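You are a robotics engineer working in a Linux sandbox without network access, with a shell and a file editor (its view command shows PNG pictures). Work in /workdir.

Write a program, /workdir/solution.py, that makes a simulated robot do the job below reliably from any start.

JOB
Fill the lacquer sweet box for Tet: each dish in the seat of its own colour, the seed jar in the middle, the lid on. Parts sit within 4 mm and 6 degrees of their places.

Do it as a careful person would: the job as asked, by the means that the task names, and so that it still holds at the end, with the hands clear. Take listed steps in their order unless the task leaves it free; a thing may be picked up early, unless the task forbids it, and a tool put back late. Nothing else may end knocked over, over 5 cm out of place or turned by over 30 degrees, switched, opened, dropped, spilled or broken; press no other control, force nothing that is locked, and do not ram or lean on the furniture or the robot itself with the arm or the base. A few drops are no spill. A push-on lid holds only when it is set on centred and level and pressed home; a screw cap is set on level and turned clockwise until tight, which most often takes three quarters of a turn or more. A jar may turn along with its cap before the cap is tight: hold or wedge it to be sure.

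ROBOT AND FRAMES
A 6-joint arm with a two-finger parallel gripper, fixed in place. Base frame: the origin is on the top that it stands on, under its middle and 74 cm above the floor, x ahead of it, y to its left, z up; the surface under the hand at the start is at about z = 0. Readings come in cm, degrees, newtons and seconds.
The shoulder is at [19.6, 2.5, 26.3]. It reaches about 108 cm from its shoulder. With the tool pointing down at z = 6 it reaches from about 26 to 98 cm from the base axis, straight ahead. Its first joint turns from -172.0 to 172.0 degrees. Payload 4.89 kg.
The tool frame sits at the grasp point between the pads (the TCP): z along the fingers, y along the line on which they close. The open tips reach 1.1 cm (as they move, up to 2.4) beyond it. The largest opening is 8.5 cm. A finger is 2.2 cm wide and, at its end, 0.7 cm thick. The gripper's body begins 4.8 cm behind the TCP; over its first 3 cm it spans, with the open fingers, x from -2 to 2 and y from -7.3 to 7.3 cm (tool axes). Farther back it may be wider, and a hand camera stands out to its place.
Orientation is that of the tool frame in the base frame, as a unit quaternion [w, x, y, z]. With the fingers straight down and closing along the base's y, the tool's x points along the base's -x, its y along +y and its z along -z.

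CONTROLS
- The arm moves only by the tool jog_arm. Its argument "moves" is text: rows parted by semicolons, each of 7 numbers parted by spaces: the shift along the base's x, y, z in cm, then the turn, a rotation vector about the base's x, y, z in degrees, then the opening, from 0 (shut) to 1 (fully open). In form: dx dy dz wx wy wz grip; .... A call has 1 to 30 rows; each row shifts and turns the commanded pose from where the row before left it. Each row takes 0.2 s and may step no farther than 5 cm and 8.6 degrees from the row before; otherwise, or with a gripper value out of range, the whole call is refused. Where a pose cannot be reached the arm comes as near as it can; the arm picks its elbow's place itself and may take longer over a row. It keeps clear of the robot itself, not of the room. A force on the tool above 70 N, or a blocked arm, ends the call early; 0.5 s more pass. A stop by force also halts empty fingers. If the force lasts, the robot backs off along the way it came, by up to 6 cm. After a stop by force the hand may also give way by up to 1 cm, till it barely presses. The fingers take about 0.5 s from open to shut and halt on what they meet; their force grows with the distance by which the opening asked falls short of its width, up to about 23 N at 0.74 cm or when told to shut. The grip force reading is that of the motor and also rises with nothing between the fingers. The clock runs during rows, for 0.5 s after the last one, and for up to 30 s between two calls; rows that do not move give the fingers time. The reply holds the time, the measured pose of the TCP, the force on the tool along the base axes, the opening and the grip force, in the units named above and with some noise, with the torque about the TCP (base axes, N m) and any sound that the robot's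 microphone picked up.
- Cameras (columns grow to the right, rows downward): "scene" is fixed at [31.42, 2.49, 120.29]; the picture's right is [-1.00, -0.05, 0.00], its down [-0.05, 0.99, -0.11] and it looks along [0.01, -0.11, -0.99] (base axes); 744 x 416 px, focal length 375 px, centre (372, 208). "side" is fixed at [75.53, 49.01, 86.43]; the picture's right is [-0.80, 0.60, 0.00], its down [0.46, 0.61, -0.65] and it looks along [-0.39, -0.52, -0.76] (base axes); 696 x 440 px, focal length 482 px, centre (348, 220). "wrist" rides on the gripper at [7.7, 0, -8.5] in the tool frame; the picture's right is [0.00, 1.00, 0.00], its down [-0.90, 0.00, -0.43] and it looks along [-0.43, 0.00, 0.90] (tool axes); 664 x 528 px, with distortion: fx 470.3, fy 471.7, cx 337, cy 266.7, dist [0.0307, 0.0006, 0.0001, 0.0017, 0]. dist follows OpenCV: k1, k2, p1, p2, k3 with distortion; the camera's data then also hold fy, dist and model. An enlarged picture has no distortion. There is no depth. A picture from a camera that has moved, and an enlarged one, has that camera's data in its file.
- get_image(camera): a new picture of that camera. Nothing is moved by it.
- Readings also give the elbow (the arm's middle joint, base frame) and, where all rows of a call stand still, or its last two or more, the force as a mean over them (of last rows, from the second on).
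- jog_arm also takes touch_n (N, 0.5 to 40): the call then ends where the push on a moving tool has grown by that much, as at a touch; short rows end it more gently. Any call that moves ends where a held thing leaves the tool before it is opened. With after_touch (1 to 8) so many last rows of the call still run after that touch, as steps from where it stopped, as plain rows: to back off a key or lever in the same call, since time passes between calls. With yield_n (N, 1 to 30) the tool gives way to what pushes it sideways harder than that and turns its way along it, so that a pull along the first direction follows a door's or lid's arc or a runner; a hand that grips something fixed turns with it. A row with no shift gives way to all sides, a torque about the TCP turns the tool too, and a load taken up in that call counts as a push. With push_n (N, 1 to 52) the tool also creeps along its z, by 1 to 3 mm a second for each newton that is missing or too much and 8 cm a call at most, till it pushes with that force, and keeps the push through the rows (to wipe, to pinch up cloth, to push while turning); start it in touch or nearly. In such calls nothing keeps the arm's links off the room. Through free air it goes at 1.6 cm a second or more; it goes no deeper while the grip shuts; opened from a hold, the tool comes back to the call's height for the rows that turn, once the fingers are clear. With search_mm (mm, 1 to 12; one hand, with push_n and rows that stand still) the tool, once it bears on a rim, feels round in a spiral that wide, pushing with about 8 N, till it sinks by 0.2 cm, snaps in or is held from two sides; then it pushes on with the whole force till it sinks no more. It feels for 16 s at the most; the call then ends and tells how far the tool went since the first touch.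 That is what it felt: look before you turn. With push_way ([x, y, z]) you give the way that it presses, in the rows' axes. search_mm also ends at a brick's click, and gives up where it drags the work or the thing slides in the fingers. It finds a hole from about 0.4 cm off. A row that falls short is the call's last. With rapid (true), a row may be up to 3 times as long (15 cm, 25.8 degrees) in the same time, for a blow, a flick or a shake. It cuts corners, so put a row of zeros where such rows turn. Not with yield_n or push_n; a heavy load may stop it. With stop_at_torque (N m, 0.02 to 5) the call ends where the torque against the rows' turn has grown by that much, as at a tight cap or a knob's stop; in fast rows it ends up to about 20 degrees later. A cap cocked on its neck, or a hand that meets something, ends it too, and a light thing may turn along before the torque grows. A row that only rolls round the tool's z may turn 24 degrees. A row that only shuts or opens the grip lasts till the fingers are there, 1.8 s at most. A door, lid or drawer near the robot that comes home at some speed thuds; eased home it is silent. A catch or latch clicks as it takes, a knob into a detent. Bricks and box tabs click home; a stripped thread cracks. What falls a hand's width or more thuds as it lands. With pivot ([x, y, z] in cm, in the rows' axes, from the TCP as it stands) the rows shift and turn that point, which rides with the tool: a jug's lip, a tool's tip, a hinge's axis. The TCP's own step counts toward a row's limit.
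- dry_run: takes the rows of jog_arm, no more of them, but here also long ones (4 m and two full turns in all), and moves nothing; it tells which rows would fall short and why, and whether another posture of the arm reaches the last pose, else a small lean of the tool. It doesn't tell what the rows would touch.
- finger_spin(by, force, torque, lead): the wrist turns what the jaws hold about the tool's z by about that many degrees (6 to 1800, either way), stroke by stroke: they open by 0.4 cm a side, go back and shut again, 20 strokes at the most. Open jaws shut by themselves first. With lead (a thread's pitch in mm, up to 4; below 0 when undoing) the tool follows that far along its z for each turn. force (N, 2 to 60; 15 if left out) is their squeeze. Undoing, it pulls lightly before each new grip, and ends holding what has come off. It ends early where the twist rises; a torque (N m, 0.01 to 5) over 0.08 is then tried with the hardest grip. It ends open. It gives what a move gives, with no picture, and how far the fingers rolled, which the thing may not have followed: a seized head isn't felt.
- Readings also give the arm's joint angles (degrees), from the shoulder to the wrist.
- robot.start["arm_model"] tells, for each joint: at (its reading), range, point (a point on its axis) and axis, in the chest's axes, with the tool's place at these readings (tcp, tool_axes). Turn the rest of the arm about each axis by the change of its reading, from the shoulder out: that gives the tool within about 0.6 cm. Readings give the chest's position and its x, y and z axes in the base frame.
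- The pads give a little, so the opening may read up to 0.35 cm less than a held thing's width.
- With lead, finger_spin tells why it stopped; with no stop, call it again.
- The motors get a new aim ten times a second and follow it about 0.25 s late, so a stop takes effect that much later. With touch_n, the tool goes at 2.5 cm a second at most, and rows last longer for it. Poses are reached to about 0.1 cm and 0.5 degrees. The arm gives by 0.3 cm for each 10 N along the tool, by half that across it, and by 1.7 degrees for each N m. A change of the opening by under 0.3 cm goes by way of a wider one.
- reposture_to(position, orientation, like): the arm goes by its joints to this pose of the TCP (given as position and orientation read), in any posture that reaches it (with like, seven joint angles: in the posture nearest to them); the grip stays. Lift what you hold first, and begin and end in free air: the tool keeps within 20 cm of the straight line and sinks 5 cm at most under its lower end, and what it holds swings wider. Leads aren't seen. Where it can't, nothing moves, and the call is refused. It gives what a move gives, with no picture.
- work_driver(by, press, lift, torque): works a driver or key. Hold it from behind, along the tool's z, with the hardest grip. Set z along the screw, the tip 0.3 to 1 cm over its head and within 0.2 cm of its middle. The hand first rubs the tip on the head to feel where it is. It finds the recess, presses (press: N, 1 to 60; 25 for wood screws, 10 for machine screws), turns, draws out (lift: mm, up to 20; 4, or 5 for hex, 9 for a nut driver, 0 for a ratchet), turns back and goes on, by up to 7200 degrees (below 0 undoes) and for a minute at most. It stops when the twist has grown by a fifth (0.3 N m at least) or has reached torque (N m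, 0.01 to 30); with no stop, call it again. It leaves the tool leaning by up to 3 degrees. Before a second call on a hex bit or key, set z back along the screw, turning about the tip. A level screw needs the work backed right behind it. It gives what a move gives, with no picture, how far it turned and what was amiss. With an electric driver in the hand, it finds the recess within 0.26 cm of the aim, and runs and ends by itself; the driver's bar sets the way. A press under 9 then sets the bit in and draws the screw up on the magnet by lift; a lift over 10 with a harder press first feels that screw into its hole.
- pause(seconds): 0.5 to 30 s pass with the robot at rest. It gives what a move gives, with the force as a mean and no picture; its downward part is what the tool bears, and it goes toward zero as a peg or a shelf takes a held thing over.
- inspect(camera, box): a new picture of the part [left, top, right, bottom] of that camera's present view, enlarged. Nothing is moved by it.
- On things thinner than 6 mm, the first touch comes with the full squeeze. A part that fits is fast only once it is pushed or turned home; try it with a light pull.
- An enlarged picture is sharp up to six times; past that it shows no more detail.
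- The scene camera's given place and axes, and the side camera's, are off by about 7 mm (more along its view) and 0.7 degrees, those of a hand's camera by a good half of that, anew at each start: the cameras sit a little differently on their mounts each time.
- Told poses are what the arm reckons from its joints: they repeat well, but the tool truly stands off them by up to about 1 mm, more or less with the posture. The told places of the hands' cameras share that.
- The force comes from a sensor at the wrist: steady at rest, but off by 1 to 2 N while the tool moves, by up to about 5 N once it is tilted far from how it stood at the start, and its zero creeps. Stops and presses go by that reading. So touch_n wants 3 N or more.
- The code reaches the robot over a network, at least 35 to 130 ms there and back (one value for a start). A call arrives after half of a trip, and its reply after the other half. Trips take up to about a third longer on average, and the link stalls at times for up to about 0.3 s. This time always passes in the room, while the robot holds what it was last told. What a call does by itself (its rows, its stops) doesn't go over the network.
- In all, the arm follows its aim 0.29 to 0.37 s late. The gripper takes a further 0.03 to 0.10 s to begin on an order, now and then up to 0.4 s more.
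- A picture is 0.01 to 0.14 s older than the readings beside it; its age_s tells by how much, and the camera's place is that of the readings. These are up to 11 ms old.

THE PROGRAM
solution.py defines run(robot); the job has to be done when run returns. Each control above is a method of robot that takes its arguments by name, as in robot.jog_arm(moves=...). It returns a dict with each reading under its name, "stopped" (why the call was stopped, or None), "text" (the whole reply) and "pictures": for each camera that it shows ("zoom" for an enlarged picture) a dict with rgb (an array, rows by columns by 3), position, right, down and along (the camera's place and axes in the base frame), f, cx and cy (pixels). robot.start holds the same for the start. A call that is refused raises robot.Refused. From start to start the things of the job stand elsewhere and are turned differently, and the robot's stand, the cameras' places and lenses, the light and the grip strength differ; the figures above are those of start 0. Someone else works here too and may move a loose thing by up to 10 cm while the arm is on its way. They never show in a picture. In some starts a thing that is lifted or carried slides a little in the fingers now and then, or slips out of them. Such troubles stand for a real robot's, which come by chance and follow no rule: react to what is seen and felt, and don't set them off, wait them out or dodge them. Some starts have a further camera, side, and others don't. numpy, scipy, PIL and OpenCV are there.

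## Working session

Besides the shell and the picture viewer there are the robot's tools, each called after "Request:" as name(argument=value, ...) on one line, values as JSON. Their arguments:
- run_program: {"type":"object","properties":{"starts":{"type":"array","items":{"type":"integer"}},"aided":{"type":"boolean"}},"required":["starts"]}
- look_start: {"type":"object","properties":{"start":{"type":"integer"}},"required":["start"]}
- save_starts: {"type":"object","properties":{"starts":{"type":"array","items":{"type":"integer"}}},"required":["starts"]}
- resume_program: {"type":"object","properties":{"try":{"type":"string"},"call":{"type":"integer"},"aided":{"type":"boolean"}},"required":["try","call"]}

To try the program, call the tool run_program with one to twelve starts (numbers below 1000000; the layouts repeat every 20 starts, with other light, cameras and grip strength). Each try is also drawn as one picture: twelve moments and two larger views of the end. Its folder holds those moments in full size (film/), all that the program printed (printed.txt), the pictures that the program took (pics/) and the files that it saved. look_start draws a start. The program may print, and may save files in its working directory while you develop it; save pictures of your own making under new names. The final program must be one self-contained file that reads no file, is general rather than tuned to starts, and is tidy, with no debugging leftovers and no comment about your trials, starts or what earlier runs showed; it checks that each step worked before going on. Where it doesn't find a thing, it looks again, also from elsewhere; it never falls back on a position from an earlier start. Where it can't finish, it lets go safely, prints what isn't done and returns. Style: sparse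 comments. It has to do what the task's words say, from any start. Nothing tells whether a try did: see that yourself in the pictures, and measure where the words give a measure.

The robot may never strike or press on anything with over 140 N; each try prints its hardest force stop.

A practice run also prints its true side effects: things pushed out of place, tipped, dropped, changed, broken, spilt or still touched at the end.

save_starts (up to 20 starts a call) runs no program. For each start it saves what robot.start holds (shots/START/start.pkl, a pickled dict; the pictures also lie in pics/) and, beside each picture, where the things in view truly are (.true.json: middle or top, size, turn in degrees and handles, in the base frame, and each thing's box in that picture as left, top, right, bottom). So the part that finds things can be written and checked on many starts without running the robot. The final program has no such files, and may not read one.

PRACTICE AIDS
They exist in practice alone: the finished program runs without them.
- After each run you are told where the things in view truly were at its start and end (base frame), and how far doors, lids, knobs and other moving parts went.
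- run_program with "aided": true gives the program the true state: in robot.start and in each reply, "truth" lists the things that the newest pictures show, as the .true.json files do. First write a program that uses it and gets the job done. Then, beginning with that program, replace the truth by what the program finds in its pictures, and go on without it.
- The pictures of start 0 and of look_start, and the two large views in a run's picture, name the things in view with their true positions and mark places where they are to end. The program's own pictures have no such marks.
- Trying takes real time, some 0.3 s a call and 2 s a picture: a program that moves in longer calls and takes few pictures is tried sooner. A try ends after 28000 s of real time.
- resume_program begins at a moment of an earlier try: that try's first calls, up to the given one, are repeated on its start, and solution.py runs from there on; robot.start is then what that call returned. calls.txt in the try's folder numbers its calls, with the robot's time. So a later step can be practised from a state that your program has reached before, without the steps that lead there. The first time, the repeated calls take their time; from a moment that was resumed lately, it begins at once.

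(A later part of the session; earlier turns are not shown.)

```bash
cd /workdir && cat build.sh && wc -l src/* && cat src/a_geometry.py src/b_vision.py
```

```text
#!/bin/bash
# build.sh [final]
cd /workdir
if [ "$1" = final ]; then cat src/[a-e]_*.py | grep -v '#dbg$' | cat -s > /tmp/s.py; python3 - <<'P'
import re
s=''.join(open(f'/workdir/src/{f}').read() for f in sorted(__import__('os').listdir('/workdir/src')) if f.endswith('.py'))
s='\n'.join(l for l in s.split('\n') if not l.endswith('#dbg'))
open('/workdir/solution.py','w').write(re.sub(r'\n{4,}','\n\n\n',s))
P
elif [ "$1" = drop ]; then cat src/[a-e]_*.py devlog.py devdrop.py > solution.py
else cat src/[a-e]_*.py devlog.py > solution.py; fi
python3 -c "import solution"
  255 src/a_geometry.py
  332 src/b_vision.py
  154 src/c_arm.py
  387 src/d_table.py
  403 src/e_job.py
 1531 total
"""Fill the lacquer sweet box: six dishes by colour, the seed jar, the lid. Lengths in cm."""
import itertools
from dataclasses import dataclass, field

import cv2
import numpy as np
from scipy.optimize import least_squares, linear_sum_assignment
from scipy.spatial.transform import Rotation

# ---------------------------------------------------------------- poses

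UP = np.array([0.0, 0.0, 1.0])
FINGERS_DOWN = np.diag([-1.0, 1.0, -1.0])


def turn(vector):
    return Rotation.from_rotvec(vector, degrees=True).as_matrix()


def turn_vector(matrix):
    return Rotation.from_matrix(matrix).as_rotvec(degrees=True)


def pose(place=(0, 0, 0), axes=None):
    result = np.eye(4)
    result[:3, 3] = place
    if axes is not None:
        result[:3, :3] = axes
    return result


def upright(x, y, z, yaw):
    return pose((x, y, z), turn(yaw * UP))


def step_pose(step):
    return pose(step[:3], turn(step[3:]))


def pose_step(matrix):
    return np.r_[matrix[:3, 3], turn_vector(matrix[:3, :3])]


def inverse(matrix):
    return np.linalg.inv(matrix)


def apply(matrix, points):
    return np.asarray(points) @ matrix[:3, :3].T + matrix[:3, 3]


def shifted(matrix, shift):
    return pose(shift) @ matrix


def at_height(matrix, z):
    return shifted(matrix, (z - matrix[2, 3]) * UP)


def yaw_of(matrix):
    return np.degrees(np.arctan2(matrix[1, 0] - matrix[0, 1], matrix[0, 0] + matrix[1, 1]))


def tilt_of(matrix):
    return np.degrees(np.arccos(np.clip(matrix[2, 2], -1, 1)))


def wrap(angle, period=360):
    return (angle + period / 2) % period - period / 2


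def apart(a, b):
    return float(np.linalg.norm(a[:2, 3] - b[:2, 3]))


def levelled(matrix):
    return upright(*matrix[:3, 3], yaw_of(matrix))


def turned_like(matrix, other, period):
    """The pose, turned by whole periods about its own z to lie nearest to the other."""
    gap = wrap(yaw_of(other) - yaw_of(matrix))
    return matrix @ upright(0, 0, 0, round(gap / period) * period if period else gap)


def unit(vector):
    return vector / (np.linalg.norm(vector, axis=-1, keepdims=True) + 1e-12)


def heading(angle):
    return np.stack([np.cos(np.radians(angle)), np.sin(np.radians(angle))], -1)


def angle_of(vector):
    return np.degrees(np.arctan2(vector[1], vector[0]))


def lifted(points, z):
    points = np.asarray(points, float)
    return np.concatenate([points, np.full(points.shape[:-1] + (1,), z)], -1)


# ---------------------------------------------------------------- the parts

FLOOR, WALL_TOP, RING_TOP = 1.6, 3.2, 2.4
SEAT_RADIUS, DISH_HEIGHT, DISH_WALL = 6.25, 3.6, 0.25
JAR_HEIGHT, LID_TOP, KNOB_TOP, BOARD = 5.6, 6.58, 9.1, 0.8

ANY, BRIGHT = np.zeros(3), np.full(3, 0.58)
RED, YELLOW = np.array([0.82, -0.41, -0.41]), np.array([-0.1, 0.95, -0.3])
GOLD = np.array([0.41, 0.41, -0.82])


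def hexagon(apothem):
    return apothem / np.cos(np.pi / 6) * heading(np.arange(30, 390, 60))


def circle(radius, count=24):
    return radius * heading(np.arange(count) * 360 / count)


def sector(inner, outer, gap):
    near, far = (np.array([inner, outer]) * 0.5 - gap) / np.cos(np.pi / 6)
    return np.array([(inner, -near), (outer, -far), (outer, far), (inner, near)])


def dish_outline(inset=0.0):
    return sector(3.6 + inset, 8.9 - inset, 0.25 + inset) - (SEAT_RADIUS, 0)


def spun(points, angle):
    return np.asarray(points) @ turn(angle * UP)[:2, :2].T


def prism(outline, low, high):
    """Bounding planes (normal, offset) of a convex, anticlockwise outline."""
    along = unit(np.roll(outline, -1, 0) - outline)
    out = np.c_[along[:, 1], -along[:, 0]]
    return np.vstack([np.c_[lifted(out, 0), (out * outline).sum(1)], [0, 0, 1, high], [0, 0, -1, -low]])


def placed(planes, matrix):
    normals = planes[:, :3] @ matrix[:3, :3].T
    return np.c_[normals, planes[:, 3] + normals @ matrix[:3, 3]]


class Shape:
    """Short pieces of a part's edges. A piece's colour tells what its inner side has more of.

    A piece counts when seen from the side of its face; a rounded one is the axis of a rounded rim."""

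    def __init__(self, name, level, period, radius, top, support, width=0.0, depth=0.0):
        self.name, self.level, self.period, self.radius, self.top = name, level, period, radius, top
        self.support, self.width, self.depth = support, width, depth
        self.middle, self.half, self.out, self.colour, self.face = np.zeros((5, 0, 3))
        self.rounding = np.zeros(0)
        self.hollows, self.body = [], []

    def add(self, middle, half, out, colour, face=UP, rounding=0.0):
        for name, value in dict(middle=middle, half=half, out=out, colour=colour, face=face).items():
            setattr(self, name, np.vstack([getattr(self, name), np.broadcast_to(value, middle.shape)]))
        self.rounding = np.r_[self.rounding, [rounding] * len(middle)]

    def line(self, a, b, z, colour, length, face=(0, 1), rounding=0.0):
        along = lifted(unit(b - a), 0)
        span = np.linalg.norm(b - a) - 0.5
        count = max(1, round(span / length))
        out = np.cross(along, UP)
        middle = lifted(a, z) + along * (0.25 + (np.arange(count)[:, None] + 0.5) * span / count)
        self.add(middle, along * span / count / 2, out, colour, face[0] * out + face[1] * UP, rounding)

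    def loop(self, outline, *how):
        for a, b in zip(outline, np.roll(outline, -1, 0)):
            self.line(a, b, *how)

    def arc(self, centre, radius, angles, z, colour, length, face=(0, 1)):
        out = lifted(heading(angles), 0)
        self.add(lifted(centre, z) + radius * out, np.cross(UP, out) * length / 2, out, colour,
                 face[0] * out + face[1] * UP)


def make_box():
    box = Shape("box", level=RING_TOP, period=60, radius=12.3, top=WALL_TOP, support=0.3)
    box.loop(hexagon(9.7), WALL_TOP, RED, 1.3)
    box.loop(hexagon(9.0), WALL_TOP, -RED, 1.3)
    box.loop(hexagon(3.5), RING_TOP, RED, 1.0)
    box.arc((0, 0), 2.81, np.arange(0, 360, 20), RING_TOP, -RED, 0.4)
    box.hollows.append(prism(hexagon(3.55), 0, RING_TOP - 0.06))
    divider = np.array([(4.1, -0.15), (10.0, -0.15), (10.0, 0.15), (4.1, 0.15)])
    for angle in range(0, 360, 60):
        box.loop(spun(sector(4.1, 8.42, 0.74), angle), FLOOR + 0.04, BRIGHT, 1.3)
        corners = spun(divider, angle + 30)
        box.line(corners[0], corners[1], RING_TOP, GOLD, 1.4)
        box.line(corners[2], corners[3], RING_TOP, GOLD, 1.4)
        box.hollows += [prism(corners, 0, RING_TOP - 0.06),
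                        prism(spun(sector(8.95, 9.7, 0), angle), 0, WALL_TOP - 0.06)]
    box.body = [prism(hexagon(9.8), 0, WALL_TOP)]
    box.trace = [hexagon(9.7), hexagon(9.0), hexagon(3.5), circle(2.8)]
    box.trace += [spun(sector(3.8, 8.7, 0.45), angle) for angle in range(0, 360, 60)]
    return box


def make_dish():
    dish = Shape("dish", level=DISH_HEIGHT, period=360, radius=5.6, top=DISH_HEIGHT, support=0.52,
                 width=5.3, depth=1.5)
    rim = DISH_WALL / 2
    dish.loop(dish_outline(rim), DISH_HEIGHT - rim, ANY, 0.7, (-1, 0.17), rim)
    dish.loop(dish_outline(rim)[::-1], DISH_HEIGHT - rim, ANY, 0.7, (-1, 0.07), rim)
    dish.body = [prism(dish_outline(-0.08), 0, DISH_HEIGHT + 0.05)]
    dish.trace = [dish_outline(DISH_WALL / 2)]
    return dish


def make_jar():
    jar = Shape("jar", level=JAR_HEIGHT - 0.15, period=0, radius=2.8, top=JAR_HEIGHT, support=0.42,
                width=5.5, depth=1.4)
    jar.arc((0, 0), 2.75, np.arange(0, 360, 10), JAR_HEIGHT - 0.3, GOLD, 0.3, (0.7, 0.7))
    jar.arc((0, 0), 2.4, np.arange(5, 360, 10), JAR_HEIGHT, ANY, 0.3)
    jar.body = [prism(circle(2.85, 12), 0, JAR_HEIGHT)]
    jar.trace = [circle(2.65)]
    return jar


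def make_lid():
    lid = Shape("lid", level=LID_TOP, period=60, radius=12.1, top=KNOB_TOP, support=0.33, width=2.8, depth=1.9)
    lid.loop(hexagon(10.36), LID_TOP - 0.15, RED, 1.5)
    lid.arc((0, 0), 8.19, np.arange(0, 360, 7.5), LID_TOP, YELLOW, 0.6)
    lid.arc((0, 0), 7.95, np.arange(0, 360, 7.5), LID_TOP, -YELLOW, 0.6)
    corners = np.arange(30, 390, 60)
    for flower, petal in itertools.product(corners, corners):
        centre = 5.1 * heading(flower) + 0.94 * heading(petal)
        lid.arc(centre, 0.555, petal + np.array([-45, 0, 45]), LID_TOP, YELLOW, 0.12)
    lid.hollows = [prism(circle(1.55, 12), LID_TOP + 0.1, KNOB_TOP)]
    lid.body = [prism(hexagon(10.5), 0, LID_TOP)] + lid.hollows
    lid.trace = [hexagon(10.4), circle(8.07, 60)] + [circle(1.4) + 5.1 * heading(a) for a in corners]
    return lid


BOX, DISH, JAR, LID = make_box(), make_dish(), make_jar(), make_lid()


def dish_seat(angle):
    return upright(0, 0, FLOOR, angle) @ pose((SEAT_RADIUS, 0, 0))


def tip_reach(opening):
    return float(np.interp(opening, [0, 3.4, 5.5, 6.8, 8.5], [2.41, 2.35, 2.02, 1.75, 1.13]))


def finger_bodies(opening):
    pad, tip = opening / 2 - 0.08, tip_reach(opening) + 0.1
    outline = np.array([(pad, -5), (8.5, -5), (pad + 2.0, tip - 2.2), (pad + 1.0, tip), (pad, tip)])
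    return [placed(prism(outline, -1.25, 1.25), pose(axes=np.array([[0, 0, s], [s, 0, 0], [0, 1, 0]])))
            for s in (1, -1)]


# ---------------------------------------------------------------- pictures

CAMERA_ON_TOOL = pose((7.68, 0, -8.42), turn((0, -25.47, 0)) @ turn(90 * UP))


class View:
    """A picture and its camera; mount corrects the camera's given place."""

    def __init__(self, picture, mount=np.eye(4), opening=None, name="wrist"):
        self.name = name
        self.rgb = cv2.GaussianBlur(picture["rgb"].astype(np.float32), (0, 0), 0.7)
        self.given = pose(picture["position"], Rotation.from_matrix(
            np.array([picture["right"], picture["down"], picture["along"]]).T).as_matrix())
        self.focal = np.array([picture["f"], picture.get("fy", picture["f"])])
        self.centre = np.array([picture["cx"], picture["cy"]]) - 0.5
        self.dist = picture.get("dist", np.zeros(5))
        self.camera = self.given @ mount
        self.hand, self.fingers = None, []
        if opening is not None:
            self.hand = self.given @ inverse(CAMERA_ON_TOOL)
            self.fingers = [placed(body, self.hand) for body in finger_bodies(opening)]

    @property
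    def eye(self):
        return self.camera[:3, 3]

    def project(self, points, camera=None):
        local = apply(inverse(self.camera if camera is None else camera), points)
        depth = np.maximum(local[..., 2], 1e-3)
        x, y = np.clip(local[..., 0] / depth, -3, 3), np.clip(local[..., 1] / depth, -3, 3)
        k1, k2, p1, p2, k3 = self.dist
        r = x * x + y * y
        grow = 1 + r * (k1 + r * (k2 + r * k3))
        bent = np.stack([x * grow + 2 * p1 * x * y + p2 * (r + 2 * x * x),
                         y * grow + 2 * p2 * x * y + p1 * (r + 2 * y * y)], -1)
        return bent * self.focal + self.centre

    def pixel_size(self, point):
        return float((point - self.eye) @ self.camera[:3, 2] / self.focal[0])

    def inside(self, pixels, margin=3):
        return ((pixels > margin) & (pixels < np.array(self.rgb.shape[1::-1]) - 1 - margin)).all(-1)

    def sees(self, points, bodies=()):
        seen = self.inside(self.project(points))
        for planes in [*self.fingers, *bodies]:
            room = planes[:, 3] - planes[:, :3] @ self.eye
            rate = (points - self.eye) @ planes[:, :3].T + 1e-9
            enter = np.where(rate < 0, room / rate, 0).max(-1)
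            leave = np.where(rate > 0, room / rate, 1).min(-1)
            seen &= enter >= np.minimum(leave, 1)
        return seen

    def sample(self, pixels, picture=None):
        rows = pixels.reshape(-1, pixels.shape[-2], 2).astype(np.float32)
        colours = cv2.remap(self.rgb if picture is None else picture, rows, None, cv2.INTER_LINEAR,
                            borderMode=cv2.BORDER_REPLICATE)
        return colours.reshape(pixels.shape[:-1] + (3,))

    def colours(self, points, bodies=()):
        points = points[self.sees(points, bodies)]
        return self.sample(self.project(points)) if len(points) else np.zeros((0, 3))


def search(view, shape, centre, half, base, least, count):
    """Poses of the shape's outline that best match the edge directions, seen from above."""
    size = max(0.15, shape.radius / 36, half / 260)
    level = base + shape.level
    ticks = np.arange(-half - shape.radius, half + shape.radius, size)
    grid = lifted(np.stack(np.meshgrid(centre[0] + ticks, centre[1] + ticks), -1), level)
    pixels = view.project(grid)
    pixel = max(view.pixel_size(lifted(centre, level)), 0.02)
    smooth = cv2.GaussianBlur(view.rgb, (0, 0), max(0.1, 0.4 * size / pixel))
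    flat = np.sqrt(cv2.remap(smooth, pixels.astype(np.float32), None, cv2.INTER_LINEAR) + 8)
    valid = view.sees(grid) if view.fingers else view.inside(pixels)
    valid = cv2.erode(valid.astype(np.uint8), np.ones((3, 3), np.uint8))[..., None]
    gx, gy = (cv2.Sobel(flat, cv2.CV_32F, *order) / 8 * valid for order in ((1, 0), (0, 1)))
    xx, yy, xy = (cv2.GaussianBlur(m.sum(-1), (0, 0), 0.9) for m in (gx * gx, gy * gy, gx * gy))
    energy = xx + yy + 0.06
    channels = [cv2.GaussianBlur(m / energy, (0, 0), 0.7) for m in (xx - yy, 2 * xy)]

    points, angles = [], []
    for outline in shape.trace:
        for a, b in zip(outline, np.roll(outline, -1, 0)):
            n = int(np.linalg.norm(b - a) / size * 2) + 1
            points += list(a + (b - a) * (np.arange(n)[:, None] + 0.5) / n)
            angles += [np.arctan2(b[0] - a[0], a[1] - b[1])] * n
    reach = int(shape.radius / size) + 2
    best, best_yaw = np.full(energy.shape, -1.0, np.float32), np.zeros(energy.shape)
    for yaw in np.arange(0, shape.period or 1, 4 if shape.period == 360 else 3):
        cells = np.round(spun(points, yaw) / size).astype(int) + reach
        doubled = 2 * (np.array(angles) + np.radians(yaw))
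        score = 0
        for channel, weights in zip(channels, (np.cos(doubled), np.sin(doubled))):
            kernel = np.zeros((2 * reach + 1,) * 2, np.float32)
            np.add.at(kernel, (cells[:, 1], cells[:, 0]), weights / len(weights))
            score = score + cv2.filter2D(channel, -1, kernel, borderType=cv2.BORDER_CONSTANT)
        best_yaw[score > best] = yaw
        best = np.maximum(best, score)
    best[np.linalg.norm(grid[..., :2] - centre[:2], axis=-1) > half] = -1
    found = []
    while len(found) < count and best.max() > least:
        row, column = np.unravel_index(best.argmax(), best.shape)
        found.append((float(best.max()), upright(*grid[row, column, :2], base, best_yaw[row, column])))
        cv2.circle(best, (int(column), int(row)), int(0.5 * shape.radius / size), -1, -1)
    return found


class Profiles:
    """Edge strength across each visible piece of a shape, and how the pieces move with its pose."""
    STEP = 0.25

    def __init__(self, view, shape, matrix, reach, bodies):
        axes = matrix[:3, :3]
        middle, half = apply(matrix, shape.middle), shape.half @ axes.T
        bodies = [*bodies, *(placed(planes, matrix) for planes in shape.hollows)]
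        sight, out = unit(view.eye - middle), shape.out @ axes.T
        across = unit(np.cross(half, sight))
        middle = middle + across * (np.sign((across * out).sum(1)) * shape.rounding)[:, None]
        facing = (sight * (shape.face @ axes.T)).sum(1)
        seen = (facing > 0.12) & view.sees(middle + half, bodies) & view.sees(middle - half, bodies)
        self.count, self.facing = int(seen.sum()), int((facing > 0.12).sum())
        if not self.count:
            return
        middle, half, local = middle[seen], half[seen], apply(inverse(matrix), middle[seen])
        along = view.project(middle[:, None] + half[:, None] * np.linspace(-1, 1, 9)[:, None])
        normal = unit(along[:, -1] - along[:, 0])[:, ::-1] * (1, -1)
        outward = view.project(middle + 0.01 * out[seen]) - along[:, 4]
        normal *= np.sign((outward * normal).sum(1))[:, None]
        self.slope = np.stack([((view.project(apply(matrix @ step_pose(step), local)) - along[:, 4])
                                * normal).sum(1) / 0.01 for step in 0.01 * np.eye(6)], 1)
        self.zero = int(np.ceil(reach / self.STEP))
        offsets = np.arange(-self.zero - 2, self.zero + 3) * self.STEP
        colours = view.sample(along[:, :, None] + normal[:, None, None] * offsets[:, None])
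        colours = np.sqrt(colours.reshape(self.count, 9, -1, 3).mean(1) + 8)
        change, colour = colours[:, :-4] - colours[:, 4:], shape.colour[seen]
        self.strength = np.where(colour.any(1)[:, None], np.maximum((change * colour[:, None]).sum(-1), 0),
                                 np.linalg.norm(change, axis=-1))
        # A highlight on a rounded rim has the true contour just outside it.
        near, far = int(2.5 / self.STEP), int(0.2 / view.pixel_size(middle[0]) / self.STEP)
        if far > near and shape.rounding.any():
            padded = np.pad(self.strength, ((0, 0), (0, far)))
            beyond = np.max([padded[:, k:k + self.strength.shape[1]] for k in range(near, far + 1)], 0)
            self.strength /= 1 + (2 * beyond) ** 2

    def score(self, steps, blur):
        merit = np.sqrt(self.strength + 0.1).astype(np.float32)
        merit = cv2.GaussianBlur(merit, (2 * int(3 * blur / self.STEP) + 1, 1), blur / self.STEP)
        index = np.round(steps @ self.slope.T / self.STEP).astype(int) + self.zero
        valid = (index >= 0) & (index < merit.shape[1])
        values = merit[np.arange(self.count), np.clip(index, 0, merit.shape[1] - 1)]
        return np.where(valid, values, merit.min(1)).sum(1)

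    def peaks(self):
        """Offset and weight of the strongest edge near each piece."""
        s = self.strength
        offsets = (np.arange(1, s.shape[1] - 1) - self.zero) * self.STEP
        is_peak = (s[:, 1:-1] > s[:, :-2]) & (s[:, 1:-1] >= s[:, 2:])
        merit = np.where(is_peak, s[:, 1:-1] * np.exp(-offsets ** 2 / 4), 0)
        rows, best = np.arange(self.count), merit.argmax(1)
        a, b, c = s[rows, best], s[rows, best + 1], s[rows, best + 2]
        offset = offsets[best] + self.STEP * np.clip(0.5 * (a - c) / np.minimum(a - 2 * b + c, -1e-6), -1, 1)
        weight = np.where(merit[rows, best] > 0.12, b * b / (b * b + 0.15), 0)
        return offset, weight


@dataclass
class Fit:
    pose: np.ndarray
    support: float = 0.0    # share of the visible edge pieces that lie on an edge in the picture
    seen: float = 0.0       # share of the pieces that are in view


def fit(views, shape, start, spread, bodies=(), carriers=None):
    """Fit a shape's edges to pictures. spread: how far (cm, degrees; own axes) it may be from start.

    With carriers, start and the result are relative to these frames, one for each view."""
    spread = np.asarray(spread, float) + 1e-6
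    carriers = carriers or [np.eye(4)] * len(views)
    random = np.random.default_rng(0)
    matrix = start

    def profiles(reach):
        every = (Profiles(view, shape, carrier @ matrix, reach, bodies) for view, carrier in zip(views, carriers))
        return [p for p in every if p.count]

    for scale in (1.0, 0.4):
        measured = profiles(0)
        if not measured:
            return Fit(start)
        width = max(np.percentile(np.linalg.norm(p.slope * spread * scale, axis=1), 80) for p in measured)
        measured = profiles(min(2.5 * width + 2, 70))
        gone = pose_step(inverse(start) @ matrix)
        weight = 0.004 * sum(p.count for p in measured)
        mean, cover = np.zeros(6), np.diag((spread * scale) ** 2)
        for blur in np.geomspace(max(min(width / 5, 2.5), 0.5), 0.5, 8):
            steps = np.vstack([mean, mean + random.standard_normal((700, 6)) @ np.linalg.cholesky(cover).T])
            score = sum(p.score(steps, blur) for p in measured) - weight * (((gone + steps) / spread) ** 2).sum(1)
            elite = steps[np.argsort(-score)[:35]]
            mean, cover = elite[:8].mean(0), 1.3 * np.cov(elite.T) + np.diag((0.01 * spread) ** 2)
        matrix = matrix @ step_pose(mean)

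    for _ in range(3):
        measured = profiles(2.5)
        if not measured:
            return Fit(start)
        slope = np.vstack([p.slope for p in measured])
        offset, weight = np.hstack([p.peaks() for p in measured])
        gone, step = pose_step(inverse(start) @ matrix), np.zeros(6)
        for _ in range(6):
            trust = weight / (1 + ((offset - slope @ step) / 0.5) ** 2)
            step = np.linalg.solve(slope.T * trust @ slope + np.diag(spread ** -2),
                                   slope.T * trust @ offset - gone / spread ** 2)
        matrix = matrix @ step_pose(step)
    good = weight * (np.abs(offset - slope @ step) < 1.0)
    return Fit(matrix, float(good.mean()), len(good) / sum(p.facing for p in measured))



def calibrate(views, poses):
    """The box's pose and the camera's mount that explain how the box appears from several places."""
    points = BOX.middle[::4]
    seen = [points[view.sees(apply(p, points))] for view, p in zip(views, poses)]

    def misses(values):
        box, mount = upright(*values[:4]), step_pose(values[4:])
        gaps = [view.project(apply(box, s), view.given @ mount) - view.project(apply(p, s))
                for view, p, s in zip(views, poses, seen)]
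        return np.r_[np.concatenate(gaps).ravel(), 1.5 * values[4:], 30 * values[2]]
    best = least_squares(misses, np.r_[poses[0][:2, 3], 0, yaw_of(poses[0]), np.zeros(6)])
    return upright(*best.x[:4]), step_pose(best.x[4:]), np.sqrt(np.mean(best.fun ** 2))


def grid(xs, ys, z):
    return lifted(np.stack(np.meshgrid(xs, ys), -1), z)


def contrast(view, points):
    """Colour steps between diagonal neighbours of a grid of points."""
    colours = np.sqrt(view.sample(view.project(points)) + 8)
    return np.maximum(np.linalg.norm(colours[1:, 1:] - colours[:-1, :-1], axis=-1),
                      np.linalg.norm(colours[1:, :-1] - colours[:-1, 1:], axis=-1))


def holds_sweets(view, dish):
    inside = grid(np.linspace(-1.2, 1.6, 8), np.linspace(-1.6, 1.6, 9), DISH_HEIGHT - 0.4)
    return np.median(contrast(view, apply(dish, inside))) > 0.7


def seat_is_filled(view, seat):
    """Half-way up a seat, the camera looks at either its plain floor or at sweets."""
    inside = apply(seat, grid(np.linspace(-0.7, 1.1, 6), np.linspace(-1.1, 1.1, 7), 1.7))
    return view.sees(inside).mean() > 0.7 and np.median(contrast(view, inside)) > 0.9


class Pattern:
    """How the sweets lie in a dish. It shows a slide in the fingers where other edges crowd the rim."""
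    LEAST = 0.45

    def __init__(self, view, dish):
        points = grid(np.arange(-2.4, 2.4, 0.14), np.arange(-4.5, 4.5, 0.14), DISH_HEIGHT - 0.5).reshape(-1, 3)
        planes = prism(dish_outline(0.5), 0, DISH_HEIGHT)
        points = points[(points @ planes[:, :3].T < planes[:, 3]).all(1)]
        self.points = points[view.sees(apply(dish, points))]
        self.bands = {blur: self.read(view, self.band(view, dish, blur), dish, self.points) for blur in (0.15, 0.05)}

    @staticmethod
    def band(view, dish, blur):
        size, picture = view.pixel_size(apply(dish, DISH_HEIGHT * UP)), np.sqrt(view.rgb + 8)
        fine, coarse = (cv2.GaussianBlur(picture, (0, 0), width / max(size, 0.02)) for width in (blur, 3 * blur))
        return fine - coarse

    @staticmethod
    def read(view, band, dish, points):
        return np.tanh(1.5 * view.sample(view.project(apply(dish, points)), band))

    def follow(self, view, start, spread):
        """The pose near start in which the pattern matches; the support is the correlation."""
        seen = view.sees(apply(start, self.points))
        if seen.mean() < 0.3:
            return Fit(start)
        step, spread = np.zeros(6), np.asarray(spread, float)
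        for blur, known in self.bands.items():
            band, known = self.band(view, start, blur), unit(known[seen].ravel())

            def misses(values):
                now = unit(self.read(view, band, start @ step_pose(values * spread), self.points[seen]).ravel())
                return np.r_[now - known, 0.04 * values]
            for _ in range(12):
                miss = misses(step)
                slope = np.stack([(misses(step + d) - misses(step - d)) / 0.1 for d in 0.05 * np.eye(6)], 1)
                step = step - np.clip(1.5 * np.linalg.lstsq(slope, miss, rcond=None)[0], -0.7, 0.7)
        return Fit(start @ step_pose(step * spread), 1 - np.sum(misses(step)[:-6] ** 2) / 2, seen.mean())


# ---------------------------------------------------------------- colours

# Mean and spread of log(red / green) and log(blue / green).
PAINTS = dict(red=(0.9, -0.25, 0.25, 0.2), yellow=(0.2, -1.3, 0.1, 0.5), green=(-0.5, -0.68, 0.25, 0.25),
              blue=(-0.3, 0.45, 0.17, 0.16), pink=(0.57, 0.17, 0.15, 0.12), white=(0.0, -0.08, 0.08, 0.1))


def likeness(samples):
    """Log-likelihood of each paint; glare makes any of them look white."""
    if len(samples) < 8:
        return np.zeros(len(PAINTS))
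    logs = np.log(samples + 3)
    mean, spread = np.hsplit(np.array(list(PAINTS.values())), 2)
    gaps = ((logs[:, None, ::2] - logs[:, None, 1:2] - mean) / spread) ** 2
    odds = (1 + gaps.sum(-1) / 2) ** -2 / spread.prod(1)
    scores = np.log(odds + 0.15 * odds[:, -1:]).mean(0)
    return (scores - scores.max()) * min(len(samples) / 40, 1)


def wall_colours(view, dish, bodies):
    corners, points = dish_outline(), [np.zeros((0, 3))]
    for a, b in zip(corners, np.roll(corners, -1, 0)):
        out = dish[:3, :3] @ np.cross(lifted(unit(b - a), 0), UP)
        if unit(view.eye - apply(dish, lifted((a + b) / 2, 2))) @ out > 0.2:
            row = a + (b - a) * np.linspace(0.12, 0.88, int(2 * np.linalg.norm(b - a)))[:, None]
            points += [lifted(row, z) for z in (1.3, 1.9, 2.5, 3.0)]
    return view.colours(apply(dish, np.vstack(points)), bodies)


def seat_colours(views, box):
    """The angle of each paint's seat in the box."""
    floor = grid(np.linspace(-1.2, 1.3, 5), np.linspace(-1.2, 1.2, 4), 0).reshape(-1, 3)
    walls = [placed(planes, box) for planes in BOX.hollows]
    scores = [likeness(np.vstack([view.colours(apply(box @ dish_seat(angle), floor), walls) for view in views]))
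              for angle in range(0, 360, 60)]
    return 60 * linear_sum_assignment(np.transpose(scores), maximize=True)[1]
```

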